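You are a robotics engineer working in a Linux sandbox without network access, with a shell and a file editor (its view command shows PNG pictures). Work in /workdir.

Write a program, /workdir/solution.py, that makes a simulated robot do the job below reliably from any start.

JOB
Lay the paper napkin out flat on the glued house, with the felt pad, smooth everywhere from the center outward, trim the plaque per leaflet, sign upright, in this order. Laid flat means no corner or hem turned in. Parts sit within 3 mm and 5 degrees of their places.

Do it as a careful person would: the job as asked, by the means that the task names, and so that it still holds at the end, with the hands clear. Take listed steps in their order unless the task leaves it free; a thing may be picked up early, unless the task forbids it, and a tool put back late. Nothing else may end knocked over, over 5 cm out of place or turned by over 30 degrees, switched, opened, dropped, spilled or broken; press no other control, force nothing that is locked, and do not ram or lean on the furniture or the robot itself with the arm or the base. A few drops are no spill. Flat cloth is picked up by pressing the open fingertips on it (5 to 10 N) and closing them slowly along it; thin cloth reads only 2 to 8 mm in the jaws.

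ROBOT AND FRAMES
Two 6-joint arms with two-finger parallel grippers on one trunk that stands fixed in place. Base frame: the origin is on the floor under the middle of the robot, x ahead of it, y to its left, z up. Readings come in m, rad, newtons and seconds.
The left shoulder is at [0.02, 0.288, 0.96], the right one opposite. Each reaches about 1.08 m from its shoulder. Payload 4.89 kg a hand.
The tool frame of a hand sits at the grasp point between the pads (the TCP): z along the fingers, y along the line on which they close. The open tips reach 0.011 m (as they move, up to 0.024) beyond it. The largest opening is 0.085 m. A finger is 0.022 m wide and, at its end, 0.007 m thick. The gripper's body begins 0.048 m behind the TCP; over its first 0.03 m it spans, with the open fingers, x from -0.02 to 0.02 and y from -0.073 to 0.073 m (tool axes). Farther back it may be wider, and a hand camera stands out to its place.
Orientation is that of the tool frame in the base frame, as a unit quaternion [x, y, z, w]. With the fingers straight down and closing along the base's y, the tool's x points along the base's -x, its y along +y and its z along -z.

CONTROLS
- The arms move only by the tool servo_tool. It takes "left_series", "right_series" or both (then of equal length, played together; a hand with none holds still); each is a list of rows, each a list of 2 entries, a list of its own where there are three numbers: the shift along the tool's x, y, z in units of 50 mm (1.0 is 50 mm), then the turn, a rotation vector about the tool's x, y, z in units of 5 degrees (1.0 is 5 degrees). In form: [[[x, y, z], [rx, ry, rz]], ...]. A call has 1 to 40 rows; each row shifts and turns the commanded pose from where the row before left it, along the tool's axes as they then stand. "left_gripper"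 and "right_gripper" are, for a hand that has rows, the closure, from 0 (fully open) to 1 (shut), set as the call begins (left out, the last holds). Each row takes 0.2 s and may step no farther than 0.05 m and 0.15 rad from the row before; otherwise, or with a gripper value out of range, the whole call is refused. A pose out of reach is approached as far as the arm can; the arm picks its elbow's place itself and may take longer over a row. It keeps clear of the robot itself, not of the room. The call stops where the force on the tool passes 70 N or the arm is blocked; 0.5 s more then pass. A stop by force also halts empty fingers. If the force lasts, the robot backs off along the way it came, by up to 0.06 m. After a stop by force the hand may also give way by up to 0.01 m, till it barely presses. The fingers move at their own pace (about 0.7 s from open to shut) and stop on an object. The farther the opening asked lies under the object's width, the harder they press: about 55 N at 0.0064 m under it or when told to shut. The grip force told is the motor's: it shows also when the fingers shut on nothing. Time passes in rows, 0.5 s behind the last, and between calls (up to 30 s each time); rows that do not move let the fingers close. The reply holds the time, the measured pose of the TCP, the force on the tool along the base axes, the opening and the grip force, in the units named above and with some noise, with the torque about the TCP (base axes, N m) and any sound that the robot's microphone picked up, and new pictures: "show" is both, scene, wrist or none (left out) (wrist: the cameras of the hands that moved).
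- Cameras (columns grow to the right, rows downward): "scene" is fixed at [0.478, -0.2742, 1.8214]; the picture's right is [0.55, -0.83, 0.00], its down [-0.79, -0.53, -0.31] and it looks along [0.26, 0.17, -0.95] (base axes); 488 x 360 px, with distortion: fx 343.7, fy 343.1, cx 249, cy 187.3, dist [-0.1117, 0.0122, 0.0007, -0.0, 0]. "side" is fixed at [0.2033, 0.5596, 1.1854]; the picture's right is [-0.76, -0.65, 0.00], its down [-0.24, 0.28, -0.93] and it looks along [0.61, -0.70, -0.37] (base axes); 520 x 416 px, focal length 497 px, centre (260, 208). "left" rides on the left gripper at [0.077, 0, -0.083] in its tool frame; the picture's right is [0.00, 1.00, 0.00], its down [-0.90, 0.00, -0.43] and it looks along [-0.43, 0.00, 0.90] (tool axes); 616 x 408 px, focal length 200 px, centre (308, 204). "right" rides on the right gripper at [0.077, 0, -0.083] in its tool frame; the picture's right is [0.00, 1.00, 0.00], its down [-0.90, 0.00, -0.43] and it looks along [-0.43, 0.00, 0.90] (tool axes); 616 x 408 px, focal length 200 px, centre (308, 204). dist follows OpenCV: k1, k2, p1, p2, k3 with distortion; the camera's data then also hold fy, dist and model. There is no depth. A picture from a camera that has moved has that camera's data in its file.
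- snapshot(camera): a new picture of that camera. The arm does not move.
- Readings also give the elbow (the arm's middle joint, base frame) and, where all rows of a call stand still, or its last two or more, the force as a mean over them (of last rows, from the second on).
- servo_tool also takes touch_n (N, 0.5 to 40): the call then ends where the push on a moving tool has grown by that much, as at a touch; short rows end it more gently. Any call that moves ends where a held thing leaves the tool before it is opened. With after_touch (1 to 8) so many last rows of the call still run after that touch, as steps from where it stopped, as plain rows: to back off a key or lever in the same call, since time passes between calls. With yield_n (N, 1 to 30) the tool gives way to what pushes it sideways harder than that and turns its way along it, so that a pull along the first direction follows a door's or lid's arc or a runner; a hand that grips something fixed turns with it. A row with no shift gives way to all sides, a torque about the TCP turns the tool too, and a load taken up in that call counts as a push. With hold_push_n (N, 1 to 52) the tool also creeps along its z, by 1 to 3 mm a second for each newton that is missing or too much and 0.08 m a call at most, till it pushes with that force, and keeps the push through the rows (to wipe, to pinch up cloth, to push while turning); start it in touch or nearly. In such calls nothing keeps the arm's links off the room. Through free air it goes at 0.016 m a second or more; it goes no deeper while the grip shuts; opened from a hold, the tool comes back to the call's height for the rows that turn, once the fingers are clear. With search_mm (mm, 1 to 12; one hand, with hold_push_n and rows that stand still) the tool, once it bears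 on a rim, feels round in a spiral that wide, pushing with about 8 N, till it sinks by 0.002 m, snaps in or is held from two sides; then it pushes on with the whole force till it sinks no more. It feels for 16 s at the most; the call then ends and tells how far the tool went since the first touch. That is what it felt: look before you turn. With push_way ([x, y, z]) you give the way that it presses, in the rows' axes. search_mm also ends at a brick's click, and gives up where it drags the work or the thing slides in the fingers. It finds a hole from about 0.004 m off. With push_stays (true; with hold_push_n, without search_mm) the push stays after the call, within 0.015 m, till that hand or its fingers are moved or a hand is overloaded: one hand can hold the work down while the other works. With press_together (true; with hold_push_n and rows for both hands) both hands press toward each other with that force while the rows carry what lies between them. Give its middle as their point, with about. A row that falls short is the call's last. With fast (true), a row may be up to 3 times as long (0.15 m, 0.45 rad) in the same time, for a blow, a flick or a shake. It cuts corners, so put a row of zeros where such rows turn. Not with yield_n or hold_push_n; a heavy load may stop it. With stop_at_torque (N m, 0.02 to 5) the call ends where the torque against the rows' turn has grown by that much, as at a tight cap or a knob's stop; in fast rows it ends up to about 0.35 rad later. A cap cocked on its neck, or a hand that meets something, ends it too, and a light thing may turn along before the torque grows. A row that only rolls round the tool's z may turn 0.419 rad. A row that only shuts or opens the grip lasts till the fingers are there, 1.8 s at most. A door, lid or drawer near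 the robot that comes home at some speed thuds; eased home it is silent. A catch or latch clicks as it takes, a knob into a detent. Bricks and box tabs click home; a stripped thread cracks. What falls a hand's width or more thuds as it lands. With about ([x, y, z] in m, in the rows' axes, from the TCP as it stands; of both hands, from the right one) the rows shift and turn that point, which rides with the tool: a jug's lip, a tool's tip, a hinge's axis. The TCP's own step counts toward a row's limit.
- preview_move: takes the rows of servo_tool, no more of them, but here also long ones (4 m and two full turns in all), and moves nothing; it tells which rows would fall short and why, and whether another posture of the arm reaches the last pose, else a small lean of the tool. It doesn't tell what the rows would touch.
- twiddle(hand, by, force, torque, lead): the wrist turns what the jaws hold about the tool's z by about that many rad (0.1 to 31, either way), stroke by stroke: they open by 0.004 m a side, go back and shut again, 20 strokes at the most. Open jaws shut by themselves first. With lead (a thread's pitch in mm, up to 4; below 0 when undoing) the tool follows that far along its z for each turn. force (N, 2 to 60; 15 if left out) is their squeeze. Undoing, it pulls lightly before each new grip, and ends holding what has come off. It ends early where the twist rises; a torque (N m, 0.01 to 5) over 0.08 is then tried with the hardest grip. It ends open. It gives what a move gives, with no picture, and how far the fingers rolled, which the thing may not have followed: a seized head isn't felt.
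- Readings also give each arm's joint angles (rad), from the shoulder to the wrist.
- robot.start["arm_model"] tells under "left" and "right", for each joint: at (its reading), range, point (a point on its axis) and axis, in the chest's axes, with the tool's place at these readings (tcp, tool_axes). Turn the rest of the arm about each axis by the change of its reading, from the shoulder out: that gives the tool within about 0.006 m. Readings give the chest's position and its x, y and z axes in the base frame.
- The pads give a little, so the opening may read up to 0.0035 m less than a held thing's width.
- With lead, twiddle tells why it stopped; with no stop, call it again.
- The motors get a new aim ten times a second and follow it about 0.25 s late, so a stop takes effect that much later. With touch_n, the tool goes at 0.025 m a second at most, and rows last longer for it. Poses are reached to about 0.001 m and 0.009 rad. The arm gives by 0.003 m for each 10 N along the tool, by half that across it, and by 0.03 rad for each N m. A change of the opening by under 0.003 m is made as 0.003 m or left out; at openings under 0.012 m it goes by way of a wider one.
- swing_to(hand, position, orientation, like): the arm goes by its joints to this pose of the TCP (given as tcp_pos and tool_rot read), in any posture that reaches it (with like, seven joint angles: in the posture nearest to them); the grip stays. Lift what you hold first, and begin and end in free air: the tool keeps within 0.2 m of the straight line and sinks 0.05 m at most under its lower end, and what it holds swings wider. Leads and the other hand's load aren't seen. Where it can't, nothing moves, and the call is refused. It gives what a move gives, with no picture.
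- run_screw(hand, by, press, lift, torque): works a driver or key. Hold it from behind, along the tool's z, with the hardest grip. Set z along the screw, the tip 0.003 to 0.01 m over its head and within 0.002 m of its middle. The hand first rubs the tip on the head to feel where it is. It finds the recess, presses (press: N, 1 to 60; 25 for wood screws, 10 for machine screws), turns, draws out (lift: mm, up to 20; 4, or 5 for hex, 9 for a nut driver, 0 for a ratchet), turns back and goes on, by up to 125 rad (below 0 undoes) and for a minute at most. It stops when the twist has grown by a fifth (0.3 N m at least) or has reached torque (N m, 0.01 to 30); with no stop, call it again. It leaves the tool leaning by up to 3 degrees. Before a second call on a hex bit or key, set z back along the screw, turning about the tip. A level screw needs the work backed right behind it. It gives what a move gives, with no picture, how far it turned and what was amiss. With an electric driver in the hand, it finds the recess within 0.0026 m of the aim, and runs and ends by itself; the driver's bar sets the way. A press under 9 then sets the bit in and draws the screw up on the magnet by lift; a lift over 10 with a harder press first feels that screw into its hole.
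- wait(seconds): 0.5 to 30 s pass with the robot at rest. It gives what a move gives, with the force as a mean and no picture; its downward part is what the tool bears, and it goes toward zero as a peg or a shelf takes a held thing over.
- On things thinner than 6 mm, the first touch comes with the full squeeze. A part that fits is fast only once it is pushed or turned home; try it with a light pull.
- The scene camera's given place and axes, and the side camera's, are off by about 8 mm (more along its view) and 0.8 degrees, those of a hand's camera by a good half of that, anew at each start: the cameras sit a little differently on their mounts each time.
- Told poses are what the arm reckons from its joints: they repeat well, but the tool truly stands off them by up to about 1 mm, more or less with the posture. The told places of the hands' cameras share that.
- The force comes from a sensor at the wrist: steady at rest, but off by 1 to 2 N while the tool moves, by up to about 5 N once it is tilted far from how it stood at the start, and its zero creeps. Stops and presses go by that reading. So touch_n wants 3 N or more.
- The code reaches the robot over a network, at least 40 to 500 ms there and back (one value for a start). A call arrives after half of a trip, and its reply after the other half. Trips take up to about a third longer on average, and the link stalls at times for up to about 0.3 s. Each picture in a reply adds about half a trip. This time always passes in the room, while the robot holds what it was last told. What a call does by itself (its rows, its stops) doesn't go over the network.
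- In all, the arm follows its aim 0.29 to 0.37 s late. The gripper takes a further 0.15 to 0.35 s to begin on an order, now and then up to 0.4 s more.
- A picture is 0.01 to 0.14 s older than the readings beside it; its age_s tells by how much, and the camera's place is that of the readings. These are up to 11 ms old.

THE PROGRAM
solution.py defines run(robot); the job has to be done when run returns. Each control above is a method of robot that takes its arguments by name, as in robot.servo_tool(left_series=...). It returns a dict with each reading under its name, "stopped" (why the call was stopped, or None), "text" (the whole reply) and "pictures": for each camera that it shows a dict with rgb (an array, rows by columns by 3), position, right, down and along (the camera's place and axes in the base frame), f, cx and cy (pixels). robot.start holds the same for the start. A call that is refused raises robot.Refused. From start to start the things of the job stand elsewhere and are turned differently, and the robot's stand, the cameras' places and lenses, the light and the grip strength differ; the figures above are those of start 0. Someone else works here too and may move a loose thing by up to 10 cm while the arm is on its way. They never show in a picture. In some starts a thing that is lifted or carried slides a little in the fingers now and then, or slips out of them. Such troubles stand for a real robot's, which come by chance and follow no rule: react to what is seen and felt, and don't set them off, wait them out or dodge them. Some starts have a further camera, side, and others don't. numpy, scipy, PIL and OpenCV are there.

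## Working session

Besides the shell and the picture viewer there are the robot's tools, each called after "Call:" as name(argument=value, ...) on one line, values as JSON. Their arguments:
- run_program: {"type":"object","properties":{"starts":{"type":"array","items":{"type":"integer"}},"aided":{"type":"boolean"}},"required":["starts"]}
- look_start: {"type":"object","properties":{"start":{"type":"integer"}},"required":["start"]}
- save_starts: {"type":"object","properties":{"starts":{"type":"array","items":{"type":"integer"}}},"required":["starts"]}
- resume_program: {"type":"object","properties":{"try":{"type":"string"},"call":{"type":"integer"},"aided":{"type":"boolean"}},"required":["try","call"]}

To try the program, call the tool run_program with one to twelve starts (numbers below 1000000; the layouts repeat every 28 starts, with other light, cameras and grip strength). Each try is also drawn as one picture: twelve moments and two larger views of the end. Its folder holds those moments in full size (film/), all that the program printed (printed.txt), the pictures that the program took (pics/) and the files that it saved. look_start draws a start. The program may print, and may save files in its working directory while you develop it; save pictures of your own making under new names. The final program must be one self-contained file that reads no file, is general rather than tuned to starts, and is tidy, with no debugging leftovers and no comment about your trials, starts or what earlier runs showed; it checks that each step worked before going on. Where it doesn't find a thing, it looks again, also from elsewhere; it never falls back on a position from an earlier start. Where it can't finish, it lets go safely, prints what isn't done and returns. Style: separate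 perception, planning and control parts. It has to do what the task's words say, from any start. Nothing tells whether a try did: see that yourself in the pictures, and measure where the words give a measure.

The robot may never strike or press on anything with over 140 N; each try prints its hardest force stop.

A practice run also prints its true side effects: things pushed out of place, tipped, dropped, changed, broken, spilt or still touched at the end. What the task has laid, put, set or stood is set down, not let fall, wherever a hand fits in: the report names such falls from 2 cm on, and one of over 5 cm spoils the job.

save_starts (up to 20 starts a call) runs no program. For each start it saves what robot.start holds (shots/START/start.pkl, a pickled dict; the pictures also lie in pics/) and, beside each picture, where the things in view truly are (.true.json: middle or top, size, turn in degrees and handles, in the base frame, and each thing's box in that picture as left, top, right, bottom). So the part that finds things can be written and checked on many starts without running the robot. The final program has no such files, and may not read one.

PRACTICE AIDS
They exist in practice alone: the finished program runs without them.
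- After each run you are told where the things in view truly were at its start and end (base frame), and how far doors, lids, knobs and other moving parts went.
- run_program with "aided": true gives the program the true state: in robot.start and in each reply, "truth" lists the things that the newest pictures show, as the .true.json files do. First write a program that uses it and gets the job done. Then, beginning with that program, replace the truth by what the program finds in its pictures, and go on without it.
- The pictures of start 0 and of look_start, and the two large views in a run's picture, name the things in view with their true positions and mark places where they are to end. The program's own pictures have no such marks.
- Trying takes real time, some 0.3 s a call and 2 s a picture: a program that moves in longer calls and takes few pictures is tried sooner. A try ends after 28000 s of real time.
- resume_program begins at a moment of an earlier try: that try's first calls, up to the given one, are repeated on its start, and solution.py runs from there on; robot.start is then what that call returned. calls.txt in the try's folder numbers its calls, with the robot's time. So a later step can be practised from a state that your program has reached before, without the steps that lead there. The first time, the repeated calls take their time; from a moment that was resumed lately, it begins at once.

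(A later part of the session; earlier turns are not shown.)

View /workdir/v/a.png

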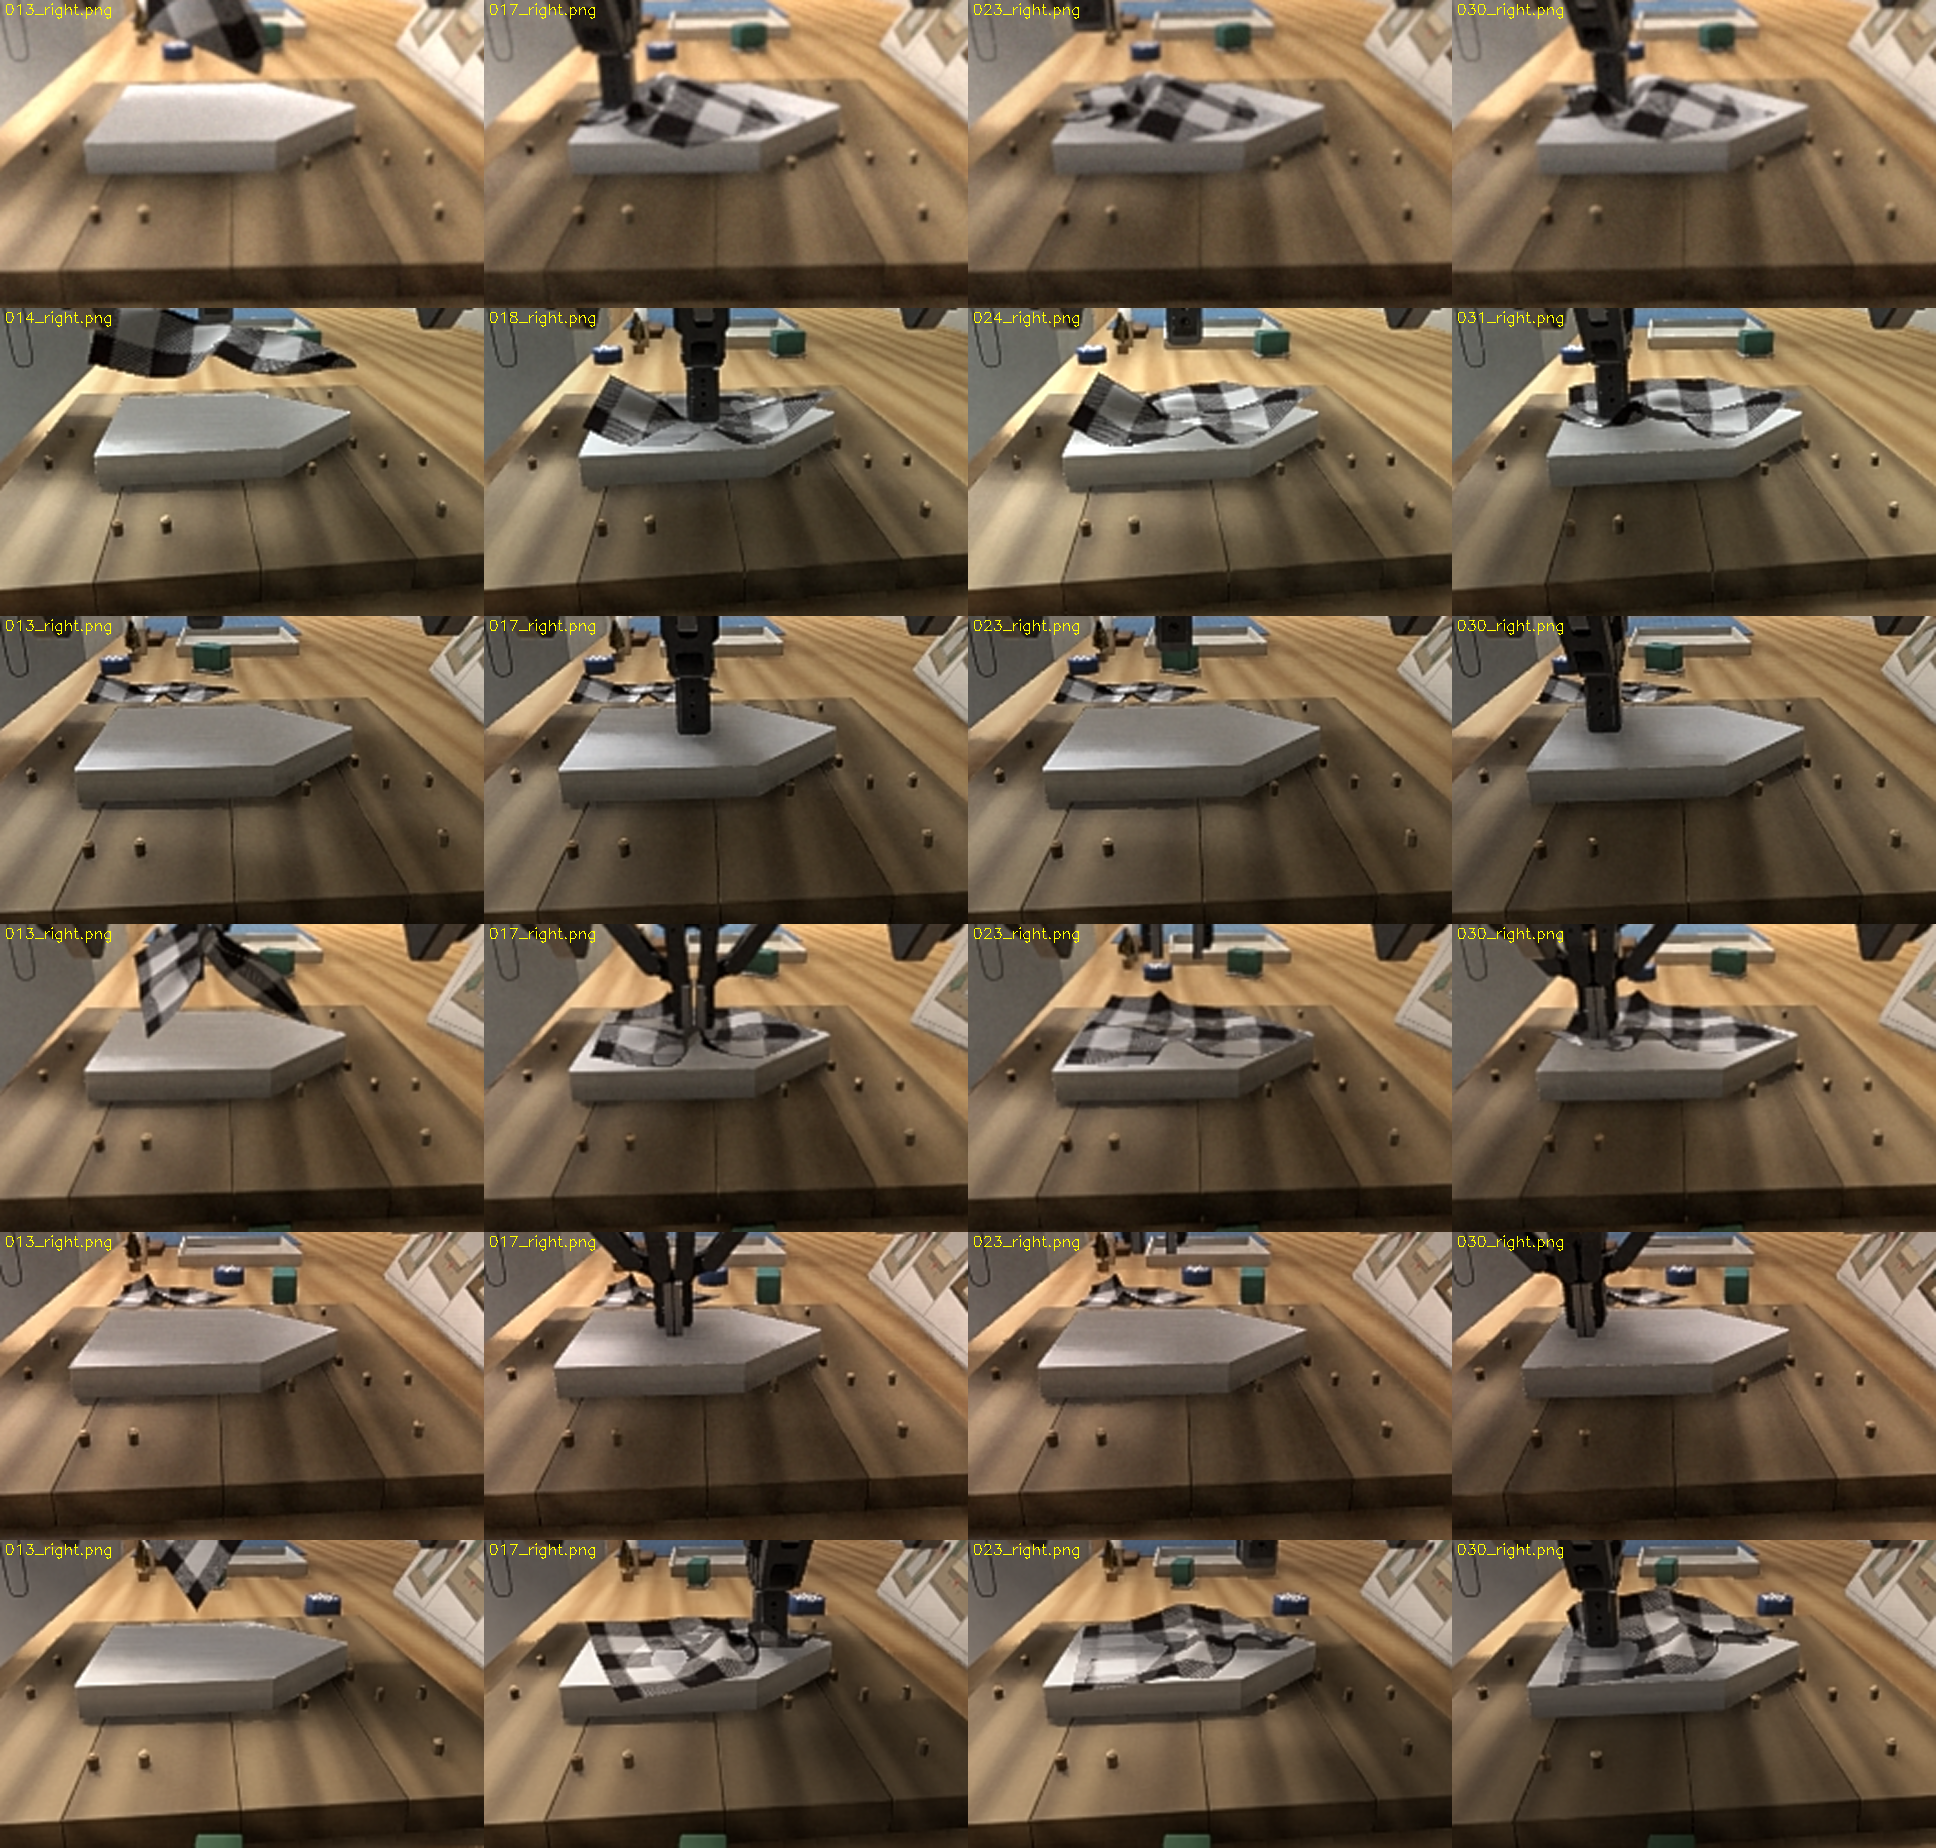

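```bash
cd /workdir; ls; ls exp tools runs; cat exp/base.py
```

```text
exp
pics
runs
shots
solution.py
start0
tools
v
exp:
base.py
e1.py
e2.py
e3.py
e4.py
e5.py
e6.py
e7.py
e8.py

runs:
002_start1
004_start0
005_start0
006_start0
007_start0
008_start0
009_start0
010_start0
011_start12
011_start3
011_start4
011_start5
011_start6
011_start8

tools:
cal0.py
cam.py
crops.py
mont.py
up.py
import numpy as np, cv2, time, pickle
from scipy.spatial.transform import Rotation as Rot
np.set_printoptions(precision=4,suppress=True,linewidth=200)
DOWN=np.diag([-1.,1,-1])
def Rz(a): return Rot.from_euler('z',a).as_matrix()
def Ry(a): return Rot.from_euler('y',a).as_matrix()
def down(yaw,pitch=0): return Rz(np.radians(yaw))@Ry(-np.radians(pitch))@DOWN
class Bot:
    def __init__(s,robot):
        s.r=robot; s.last=robot.start
    def pose(s,h):
        return np.array(s.last[h+'_tcp_pos'],float),Rot.from_quat(s.last[h+'_tool_rot']).as_matrix()
    def rows(s,p,R,way,step=0.04,turn=0.13):
        out=[]
        for p1,R1 in way:
            p1=np.array(p1,float)
            rv=Rot.from_matrix(R.T@R1).as_rotvec()
            n=max(1,int(np.ceil(max(np.linalg.norm(p1-p)/step,np.linalg.norm(rv)/turn))))
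            d=(p1-p)/n
            for k in range(n):
                out.append([list(R.T@d/0.05),list(np.degrees(rv/n)/5)])
                R=R@Rot.from_rotvec(rv/n).as_matrix()
            p=p1
        return out
    def servo(s,h,rows,grip=None,**kw):
        for i in range(0,len(rows),40):
            a={h+'_series':rows[i:i+40]}
            if grip is not None: a[h+'_gripper']=grip
            s.last=s.r.servo_tool(**a,**kw)
            if s.last['stopped']: print('stopped',s.last['stopped']); break
        return s.last
    def go(s,h,way,grip=None,step=0.04,turn=0.13,still=0,**kw):
        p,R=s.pose(h)
        r=s.servo(h,s.rows(p,R,way,step,turn)+[[[0,0,0],[0,0,0]]]*still,grip,**kw)
        p,R=s.pose(h)
        print(h,'t',r['clock'],'at',p,'err',p-way[-1][0],'rot',np.degrees(Rot.from_matrix(R@way[-1][1].T).as_rotvec()),'F',r[h+'_ft_force'],'w',r[h+'_width'],'q',r[h+'_joint angles'])
        return r
    def snap(s,c):
        r=s.r.snapshot(camera=c); return r
Z=[[0,0,0],[0,0,0]]
def tr(r,name='paper napkin'):
    for t in r.get('truth',[]):
        if t['name']==name: print('   TRUTH',{k:v for k,v in t.items() if k!='box'})
def lookat(cam,target,yaw):
    cam=np.array(cam,float); d=np.array(target)-cam
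    pitch=np.degrees(np.arctan2(np.hypot(d[0],d[1]),-d[2]))-25.4
    R=down(np.degrees(np.arctan2(d[1],d[0])),pitch)
    return cam-R@np.array([0.077,0,-0.083]),R
def pinch(b,h,x,y,yaw,g0,z=0.74,N=7):
    b.go(h,[([x,y,z+0.08],down(yaw))],grip=g0)
    b.go(h,[([x,y,z+0.033],down(yaw))])
    b.go(h,[([x,y,z+0.01],down(yaw))],step=0.002,touch_n=4)
    r=b.servo(h,[Z]*5,hold_push_n=N)
    for g in np.linspace(g0,1,int(round((1-g0)/0.1))+1)[1:]:
        r=b.servo(h,[Z]*3,grip=float(g),hold_push_n=N); print(g,r[h+'_width'],r[h+'_tcp_pos'],r[h+'_ft_force'],r[h+'_finger_force'])
def tr(r,name='paper napkin'):
    for t in r.get('truth',[]):
        if t['name']==name: print('   TRUTH',{k:v for k,v in t.items() if k not in('box','name','corners')})
def rot2(a): a=np.radians(a); return np.array([[np.cos(a),-np.sin(a)],[np.sin(a),np.cos(a)]])
def quiet(b,h,way,**kw):
    p,R=b.pose(h); step=kw.pop('step',0.04)
    a={h+'_series':b.rows(p,R,way,step)}
    b.last=b.r.servo_tool(**a,**kw); return b.last
def st(b,h,tag=''):
    r=b.last; print(tag,r['clock'],r[h+'_tcp_pos'],'F',r[h+'_ft_force'],'T',r[h+'_wrist_torque'],'w',r[h+'_width'],r[h+'_finger_force'],r['stopped'],[l for l in r['text'].split('\n') if 'sound' in l or 'click' in l or 'heard' in l])
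STARTS= {0: [0.546, 0.133, 1.072, 0.539, -0.391, 1.01], 1: [0.534, 0.169, 1.047, 0.651, -0.313, 1.052], 2: [0.526, 0.195, 1.092, 0.541, -0.311, 1.066], 3: [0.54, 0.148, 1.071, 0.577, -0.344, 1.098], 4: [0.581, 0.127, 1.103, 0.511, -0.23, 1.109], 5: [0.542, 0.142, 1.022, 0.713, -0.28, 1.012], 6: [0.536, 0.165, 1.072, 0.636, -0.339, 1.112], 7: [0.558, 0.056, 1.032, 0.481, -0.358, 1.044], 8: [0.645, 0.291, 1.103, 0.641, -0.311, 1.036], 9: [0.666, 0.233, 1.052, 0.509, -0.235, 1.088], 10: [0.551, 0.104, 1.059, 0.504, -0.245, 1.073], 11: [0.529, 0.184, 1.105, 0.623, -0.325, 1.056], 12: [0.634, 0.204, 1.014, 0.655, -0.294, 1.052], 13: [0.651, 0.214, 1.012, 0.582, -0.269, 1.008], 14: [0.657, 0.216, 1.03, 0.644, -0.408, 1.077], 15: [0.534, 0.168, 1.068, 0.623, -0.396, 1.106], 16: [0.537, 0.161, 1.105, 0.636, -0.241, 1.097], 17: [0.55, 0.11, 1.063, 0.692, -0.395, 1.042], 18: [0.544, 0.139, 1.117, 0.622, -0.382, 1.026], 19: [0.599, 0.138, 1.063, 0.578, -0.309, 1.068], 20: [0.517, 0.216, 1.111, 0.622, -0.303, 1.07], 21: [0.583, 0.204, 1.109, 0.562, -0.227, 1.064], 22: [0.524, 0.2, 1.084, 0.551, -0.263, 1.067], 23: [0.593, 0.17, 1.074, 0.679, -0.398, 1.087], 24: [0.536, 0.166, 1.055, 0.593, -0.374, 1.073], 25: [0.546, 0.124, 1.118, 0.557, -0.259, 1.065], 26: [0.539, 0.153, 1.093, 0.519, -0.211, 1.111], 27: [0.591, 0.213, 1.11, 0.543, -0.246, 1.074], 28: [0.558, 0.057, 1.052, 0.577, -0.346, 1.053], 29: [0.597, 0.17, 1.078, 0.627, -0.402, 1.043], 30: [0.625, 0.153, 1.069, 0.642, -0.332, 1.064], 31: [0.548, 0.115, 1.038, 0.69, -0.32, 1.059], 32: [0.584, 0.218, 1.043, 0.575, -0.312, 1.054], 33: [0.542, 0.141, 1.076, 0.574, -0.301, 1.083], 34: [0.512, 0.227, 1.083, 0.609, -0.243, 1.03], 35: [0.543, 0.138, 1.024, 0.518, -0.289, 1.117], 36: [0.535, 0.164, 1.063, 0.667, -0.378, 1.097], 37: [0.599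, 0.269, 1.041, 0.526, -0.193, 1.087], 38: [0.568, 0.219, 1.091, 0.571, -0.307, 1.056], 39: [0.536, 0.164, 1.018, 0.606, -0.355, 1.043]}
def which(robot):
    v=np.r_[robot.start['left_tcp_pos'],robot.start['right_tcp_pos']]
    return min(STARTS,key=lambda k:np.abs(v-STARTS[k]).sum())
def thing(r,name):
    return [t for t in r.get('truth',[]) if t['name']==name][0]
def brief(r,PL,A,tag=''):
    try: t=thing(r,'paper napkin')
    except IndexError: print(tag,'unseen'); return
    C=np.array(t['own_corners']); q=(C[:,:2]-PL)@rot2(A)*1e3-np.array([(-54,-84),(54,-84),(54,24),(-54,24)])
    c=(np.array(t['centre'][:2])-PL)@rot2(A)*1e3-[0,-16]
    print(tag,'c',np.round(c).astype(int),'corners',np.round(q).astype(int).tolist(),'z',np.round(C[:,2]*1e3-778).astype(int),'top',round(t['top_z']*1e3-778),'open',t['lies_open'])
import builtins
_go=Bot.go
def go(s,h,way,grip=None,step=0.04,turn=0.13,still=0,**kw):
    p,R=s.pose(h)
    return s.servo(h,s.rows(p,R,way,step,turn)+[Z]*still,grip,**kw)
Bot.go=go
def servo(s,h,rows,grip=None,**kw):
    for i in range(0,len(rows),40):
        a={h+'_series':rows[i:i+40]}
        if grip is not None: a[h+'_gripper']=grip
        s.last=s.r.servo_tool(**a,**kw)
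        if s.last['stopped']:
            if 'as much as was asked' not in s.last['stopped']: print('stopped',s.last['stopped'])
            break
    return s.last
Bot.servo=servo
```

```bash
cd /workdir; cat tools/cam.py; cat tools/crops.py; cat tools/mont.py; cat shots/0/pics/000_scene.true.json | head -150
```

```text
import json,cv2,numpy as np
np.set_printoptions(precision=4,suppress=True,linewidth=200)
class Cam:
        d=json.load(open(path.replace('.png','.json'))); s.d=d
        s.bgr=cv2.imread(path); s.p=np.array(d['position'])
        R=np.array([d['right'],d['down'],d['along']]).T
        U,_,V=np.linalg.svd(R); s.R=U@V
        s.K=np.array([[d['f'],0,d['cx']],[0,d.get('fy',d['f']),d['cy']],[0,0,1]]); s.D=np.array(d.get('dist',[0]*5),float)
    def proj(s,P):
        P=np.asarray(P,float); c=(P-s.p)@s.R
        x=c[...,0]/c[...,2]; y=c[...,1]/c[...,2]; r=x*x+y*y; k1,k2,p1,p2,k3=s.D
        g=1+k1*r+k2*r*r+k3*r**3
        xd=x*g+2*p1*x*y+p2*(r+2*x*x); yd=y*g+p1*(r+2*y*y)+2*p2*x*y
        return np.stack([xd*s.K[0,0]+s.K[0,2],yd*s.K[1,1]+s.K[1,2]],-1)
    def ray(s,uv):
        n=cv2.undistortPoints(np.asarray(uv,float).reshape(-1,1,2),s.K,s.D).reshape(-1,2)
        return np.c_[n,np.ones(len(n))]@s.R.T
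    def hit(s,uv,z):
        r=s.ray(uv); return s.p+r*((z-s.p[2])/r[:,2])[:,None]
    def ortho(s,o,u,v,w,h,res):
        a,b=np.meshgrid((np.arange(int(w/res))+.5)*res,(np.arange(int(h/res))+.5)*res)
        m=s.proj(np.array(o)+a[...,None]*np.array(u)+b[...,None]*np.array(v)).astype(np.float32)-0.5
        return cv2.remap(s.bgr,m[...,0],m[...,1],cv2.INTER_CUBIC)
def tri(obs):
    A=np.zeros((3,3));b=np.zeros(3)
    for c,uv in obs:
        r=c.ray([uv])[0]; r/=np.linalg.norm(r); M=np.eye(3)-np.outer(r,r); A+=M; b+=M@c.p
    return np.linalg.solve(A,b)
import sys,cv2,numpy as np
# crops.py out cols scale x0 y0 x1 y1 flip files
out=sys.argv[1]; cols=int(sys.argv[2]); s=float(sys.argv[3]); x0,y0,x1,y1,flip=map(int,sys.argv[4:9]); ims=[]
for f in sys.argv[9:]:
    im=cv2.imread(f)[y0:y1,x0:x1]
    if flip: im=im[::-1,::-1]
    im=cv2.resize(im,None,fx=s,fy=s,interpolation=cv2.INTER_CUBIC)
    cv2.putText(im,f.split('/')[-1],(4,14),0,0.5,(0,255,255),1); ims.append(im)
H=max(i.shape[0] for i in ims); W=max(i.shape[1] for i in ims)
rows=(len(ims)+cols-1)//cols
M=np.zeros((rows*H,cols*W,3),np.uint8)
for k,i in enumerate(ims): M[k//cols*H:k//cols*H+i.shape[0],k%cols*W:k%cols*W+i.shape[1]]=i
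cv2.imwrite(out,M)
import sys,cv2,numpy as np
# mont.py out cols scale files...
out=sys.argv[1]; cols=int(sys.argv[2]); s=float(sys.argv[3]); fs=sys.argv[4:]
ims=[]
for f in fs:
    im=cv2.imread(f)
    if im is None: continue
    im=cv2.resize(im,None,fx=s,fy=s,interpolation=cv2.INTER_AREA if s<1 else cv2.INTER_CUBIC)
    cv2.putText(im,f[-34:],(4,14),0,0.45,(0,255,255),1)
    ims.append(im)
H=max(i.shape[0] for i in ims); W=max(i.shape[1] for i in ims)
rows=(len(ims)+cols-1)//cols
M=np.zeros((rows*H,cols*W,3),np.uint8)
for k,i in enumerate(ims): M[k//cols*H:k//cols*H+i.shape[0],k%cols*W:k%cols*W+i.shape[1]]=i
cv2.imwrite(out,M)
{"time_s": 0.0, "things": [{"name": "paper napkin", "centre": [0.732, 0.122, 0.741], "corners": [[0.664, 0.068, 0.74], [0.832, 0.122, 0.74], [0.832, 0.122, 0.74], [0.664, 0.176, 0.74]], "top_z": 0.743, "own_corners": [[0.664, 0.176, 0.74], [0.664, 0.068, 0.74], [0.772, 0.068, 0.74], [0.772, 0.176, 0.741]], "lies_open": 1.0, "box": [169, 143, 214, 189]}, {"name": "glued house", "top": [0.809, -0.078, 0.778], "size": [0.108, 0.145], "yaw": -92.0}, {"name": "felt pad", "centre": [0.817, 0.26, 0.759], "size": [0.05, 0.03, 0.039], "yaw": 142.0, "tilt": 0, "foot_top_z": [0.74, 0.779], "box": [169, 116, 185, 131]}, {"name": "plaque", "centre": [0.821, -0.078, 0.759], "size": [0.27, 0.28, 0.038], "yaw": -92.0, "tilt": 0, "foot_top_z": [0.74, 0.778], "box": [200, 122, 316, 233]}, {"name": "roof slat", "centre": [0.624, -0.313, 0.756], "size": [0.115, 0.014, 0.032], "yaw": -74.0, "tilt": 0, "foot_top_z": [0.74, 0.772], "box": [269, 257, 306, 272]}, {"name": "roof slat", "centre": [0.675, -0.582, 0.756], "size": [0.115, 0.014, 0.032], "yaw": -158.0, "tilt": 0, "foot_top_z": [0.74, 0.772], "box": [366, 282, 378, 322]}, {"name": "chimney", "centre": [0.959,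 -0.334, 0.755], "size": [0.022, 0.077, 0.03], "yaw": -16.0, "tilt": 0, "foot_top_z": [0.74, 0.77], "box": [335, 171, 358, 190]}, {"name": "flat tree", "centre": [0.78, -0.322, 0.753], "size": [0.05, 0.082, 0.026], "yaw": -85.0, "tilt": 0, "foot_top_z": [0.74, 0.766], "box": [306, 213, 323, 238]}, {"name": "flat tree", "centre": [0.745, -0.435, 0.753], "size": [0.05, 0.082, 0.026], "yaw": 5.0, "tilt": 0, "foot_top_z": [0.74, 0.766], "box": [328, 247, 356, 266]}, {"name": "star", "centre": [0.889, -0.495, 0.75], "size": [0.049, 0.047, 0.02], "yaw": -143.0, "tilt": 0, "foot_top_z": [0.74, 0.76], "box": [371, 219, 387, 235]}, {"name": "snowflake disc", "centre": [0.628, 0.052, 0.75], "size": [0.042, 0.042, 0.02], "yaw": 174.0, "tilt": 0, "foot_top_z": [0.74, 0.76], "box": [185, 193, 199, 207]}, {"name": "noel sign", "centre": [0.696, -0.305, 0.75], "size": [0.1, 0.026, 0.02], "yaw": 103.0, "tilt": 0, "foot_top_z": [0.74, 0.76], "box": [281, 235, 314, 254]}, {"name": "gold tree", "centre": [0.677, 0.307, 0.772], "size": [0.025, 0.025, 0.065], "yaw": -180.0, "tilt": 0, "foot_top_z": [0.74, 0.805], "box": [135, 141, 145, 152]}, {"name": "tiny house", "centre": [0.677, 0.375, 0.773], "size": [0.044, 0.02, 0.066], "yaw": -84.0, "tilt": 0, "foot_top_z": [0.74, 0.806], "box": [118, 129, 134, 145]}]}
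```

View /workdir/start0/pics/000_side.png

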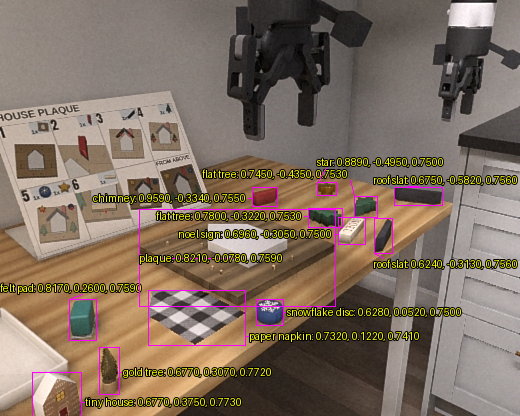

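```bash
cd /workdir; for f in exp/e4.py exp/e5.py exp/e6.py exp/e7.py exp/e8.py; do echo "#### $f"; cat $f; done; cat runs/007_start0/calls.txt | head -60
```

```text
#### exp/e4.py
def run(robot):
    b=Bot(robot)
    b.go('right',[([0.72,-0.3,0.93],down(60,20)),([0.80,-0.22,0.87],down(85,45))])
    x,y=0.74,0.122
    pinch(b,'left',x,y,0,0.78)
    r=b.go('left',[([x,y,0.86],down(0))],step=0.02,show='wrist'); tr(r)
    # house base edge at 0.821-0.084
    d=x-0.664-0.084
    X,Y=0.821+d*np.cos(np.radians(-2)),-0.078+d*np.sin(np.radians(-2))
    r=b.go('left',[([X,Y,0.86],down(-2))],step=0.02); tr(b.snap('right'))
    for z in (0.83,0.815):
        r=b.go('left',[([X,Y,z],down(-2))],step=0.01); tr(b.snap('right'))
    b.go('left',[([X,Y,0.79],down(-2))],step=0.002,touch_n=4);tr(b.snap('right'))
    r=b.servo('left',[Z]*5,hold_push_n=5)
    for g in (0.88,0.78,0.7):
        r=b.servo('left',[Z]*3,grip=g,hold_push_n=5); tr(b.snap('right'))
    r=b.go('left',[([X,Y,0.88],down(-2))],step=0.02,show='wrist'); tr(b.snap('right'))
    r=b.go('left',[([X+0.04,Y,0.88],down(-2))],grip=0,show='wrist'); tr(r)
    r=b.go('left',[([X-0.04,Y,0.83],down(-2))],grip=1)
    b.go('left',[([X-0.04,Y,0.79],down(-2))],step=0.002,touch_n=4);tr(b.snap('right'))
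    r=b.servo('left',[[[0,0.05,0],[0,0,0]]]*8,hold_push_n=4); print(r['left_ft_force']); tr(b.snap('right'))
    r=b.go('left',[([X-0.04,Y+0.02,0.88],down(-2))],step=0.02)
    r=b.go('left',[([X+0.04,Y,0.88],down(-2))],grip=0,show='wrist'); tr(r)
#### exp/e5.py
def run(robot):
    b=Bot(robot); h='right'
    b.go('left',[([0.55,0.35,1.0],down(0))])
    PL=np.array([0.8213,-0.0774]); A=-92.1
    def pick(xy,yaw,g=0.5):
        b.go(h,[([*xy,0.85],down(yaw))],grip=g)
        b.go(h,[([*xy,0.774],down(yaw))],step=0.02,still=2,show='wrist')
        b.servo(h,[Z]*4,grip=1); st(b,h,'grip')
        b.go(h,[([*xy,0.84],down(yaw))],step=0.02,show='wrist')
    def probe(xy,yaw,offs):
        for o in offs:
            q=xy+rot2(A)@np.array(o)/1e3
            quiet(b,h,[([*q,0.803],down(yaw))]); 
            quiet(b,h,[([*q,0.785],down(yaw))],step=0.0015,touch_n=4); st(b,h,str(o))
            p,R=b.pose(h); quiet(b,h,[([p[0],p[1],0.803],down(yaw))])
    # sign
    pick([0.696,-0.305],103)
    q=PL+rot2(A)@np.array([0,-0.120]); yaw=A
    b.go(h,[([0.696,-0.305,0.84],down(0)),([*q,0.84],down(yaw))])
    probe(q,yaw,[(0,0),(0,1),(0,2),(0,3),(0,-1),(0,-2),(0,-3),(1,0),(2,0),(3,0),(-1,0),(-2,0),(-3,0),(0,-8)])
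    quiet(b,h,[([*q,0.803],down(yaw))])
    quiet(b,h,[([*q,0.785],down(yaw))],step=0.0015,touch_n=4); st(b,h)
    for N in (5,10,20,30):
        b.servo(h,[Z]*6,hold_push_n=N); st(b,h,N)
    print(b.last['text'])
    p,R=b.pose(h)
    for k in range(1,5):
        quiet(b,h,[(p+[0,0,0.001*k],R)]); st(b,h,'pull')
    tr(b.snap('right'),'noel sign')
    quiet(b,h,[(p,R)],step=0.001)
    b.servo(h,[Z]*4,grip=0.5)
    b.go(h,[([*q,0.86],down(yaw))],show='wrist'); tr(b.last,'noel sign')
#### exp/e6.py
def run(robot):
    b=Bot(robot); h='left'
    PL=np.array([0.8213,-0.0774]); A=-92.1
    b.go('right',[([0.80,-0.26,0.89],down(85,45))])
    xy=[0.817,0.26]; yaw=-38
    b.go(h,[([0.78,0,0.88],down(0)),([*xy,0.86],down(yaw))],grip=0.3,show='wrist')
    b.go(h,[([*xy,0.782],down(yaw))],step=0.02,still=2,show='wrist')
    b.servo(h,[Z]*4,grip=1); st(b,h,'grip')
    b.go(h,[([*xy,0.84],down(yaw))],step=0.02,show='wrist')
    R=down(yaw)@Ry(0)
    c=PL+rot2(A)@np.array([0,-0.013])
    b.go(h,[([*c,0.84],R)]); tr(b.snap('right'))
    for k,d in enumerate([(-0.05,0),(0.05,0),(0,-0.065),(0,0.03),(0.05,0.03),(-0.05,-0.065)]):
        e=c+rot2(A)@np.array(d)
        quiet(b,h,[([*c,0.828],R)])
        quiet(b,h,[([*c,0.81],R)],step=0.002,touch_n=3); st(b,h,'touch')
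        b.servo(h,[Z]*3,hold_push_n=4);st(b,h,'push')
        p,_=b.pose(h)
        quiet(b,h,[([*e,p[2]],R)],step=0.008,hold_push_n=4); st(b,h,str(d)); tr(b.snap('right'))
        quiet(b,h,[([*e,0.835],R),([*c,0.835],R)])
    b.go(h,[([0.72,0.24,0.88],R)]); tr(b.snap('right'))
    b.go('right',[([0.85,-0.08,0.87],down(0))],show='wrist'); tr(b.last); tr(b.last,'plaque')
#### exp/e7.py
def run(robot):
    b=Bot(robot); h='left'
    PL=np.array([0.8213,-0.0774]); A=-92.1
    R=down(-38)
    c=PL+rot2(A)@np.array([0,-0.013])
    for N,d in ((2,(-1,0)),(5,(1,0)),(10,(-1,0)),(20,(1,0)),(5,(0,-1))):
        quiet(b,h,[([*c,0.828],R)])
        quiet(b,h,[([*c,0.81],R)],step=0.002,touch_n=3); st(b,h,'touch')
        b.servo(h,[Z]*10,hold_push_n=N);st(b,h,'push %d'%N); tr(b.snap('right'))
        for k in (1,2):
            e=c+rot2(A)@np.array(d)*0.006*k
            p,_=b.pose(h)
            quiet(b,h,[([*e,p[2]],R)],step=0.0015,hold_push_n=N); st(b,h,str(d)); tr(b.snap('right'))
        quiet(b,h,[([*e,0.84],R)],step=0.01); tr(b.snap('right'))
#### exp/e8.py
def run(robot):
    b=Bot(robot); h='left'; k=which(robot)
    u,v,yaw,w={3:(6,-12,0,19),4:(0,-12,0,13),5:(0,-12,90,19),6:(0,-18,90,14),8:(0,40,0,16),12:(0,-66,0,16)}[k]
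    print('variant',u,v,yaw,w)
    t=thing(robot.start,'plaque'); PL=np.array(t['centre'][:2]); A=t['yaw']
    N=np.array(thing(robot.start,'paper napkin')['own_corners'])[:2,:2].mean(0)+[0.084,0]
    b.go('right',[([0.72,-0.3,0.93],down(60,20)),([PL[0],PL[1]-0.17,0.88],down(85,45))])
    x,y=N+rot2(-90)@[u/1e3,v/1e3]; g0=1-w/85
    pinch(b,h,x,y,yaw,g0)
    b.go(h,[([x,y,0.87 if abs(v)<30 else 0.93],down(yaw))],step=0.02)
    X,Y=PL+rot2(A)@[u/1e3,v/1e3]; R=down(yaw+A+90)
    b.go(h,[([X,Y,0.87 if abs(v)<30 else 0.93],R)],step=0.02); brief(b.snap('right'),PL,A,'over')
    b.go(h,[([X,Y,0.812],R)],step=0.01)
    b.go(h,[([X,Y,0.79],R)],step=0.002,touch_n=4);brief(b.snap('right'),PL,A,'down')
    b.servo(h,[Z]*3,hold_push_n=5)
    for g in ((1+g0)/2,g0):
        b.servo(h,[Z]*3,grip=g,hold_push_n=5)
    b.go(h,[([X,Y,0.86],R)],step=0.01); brief(b.snap('right'),PL,A,'free')
    b.last=robot.wait(seconds=20)
    X,Y=PL+rot2(A)@[0,-0.05]
    b.go(h,[([X,Y,0.812],R)],grip=1)
    b.go(h,[([X,Y,0.79],R)],step=0.002,touch_n=4)
    b.servo(h,[[[0,0.03,0],[0,0,0]]]*4,hold_push_n=4);brief(b.snap('right'),PL,A,'dragged')
    p,_=b.pose(h); b.go(h,[(p+[0,0,0.05],R)])
1 3.5 s servo_tool
2 5.9 s servo_tool
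3 7.1 s servo_tool
4 9.0 s servo_tool
5 10.8 s servo_tool
6 12.6 s servo_tool
7 14.6 s servo_tool
8 16.3 s servo_tool
9 19.4 s servo_tool
10 19.5 s snapshot
11 21.0 s servo_tool
12 21.1 s snapshot
13 22.4 s servo_tool
14 22.5 s snapshot
15 25.1 s servo_tool
16 25.2 s snapshot
17 27.0 s servo_tool
18 28.9 s servo_tool
19 29.0 s snapshot
20 30.9 s servo_tool
21 31.0 s snapshot
22 32.9 s servo_tool
23 33.0 s snapshot
24 34.7 s servo_tool
25 34.9 s snapshot
26 36.7 s servo_tool
27 39.1 s servo_tool
28 43.1 s servo_tool
29 43.3 s snapshot
30 45.7 s servo_tool
31 45.9 s snapshot
32 47.6 s servo_tool
33 49.0 s servo_tool
```

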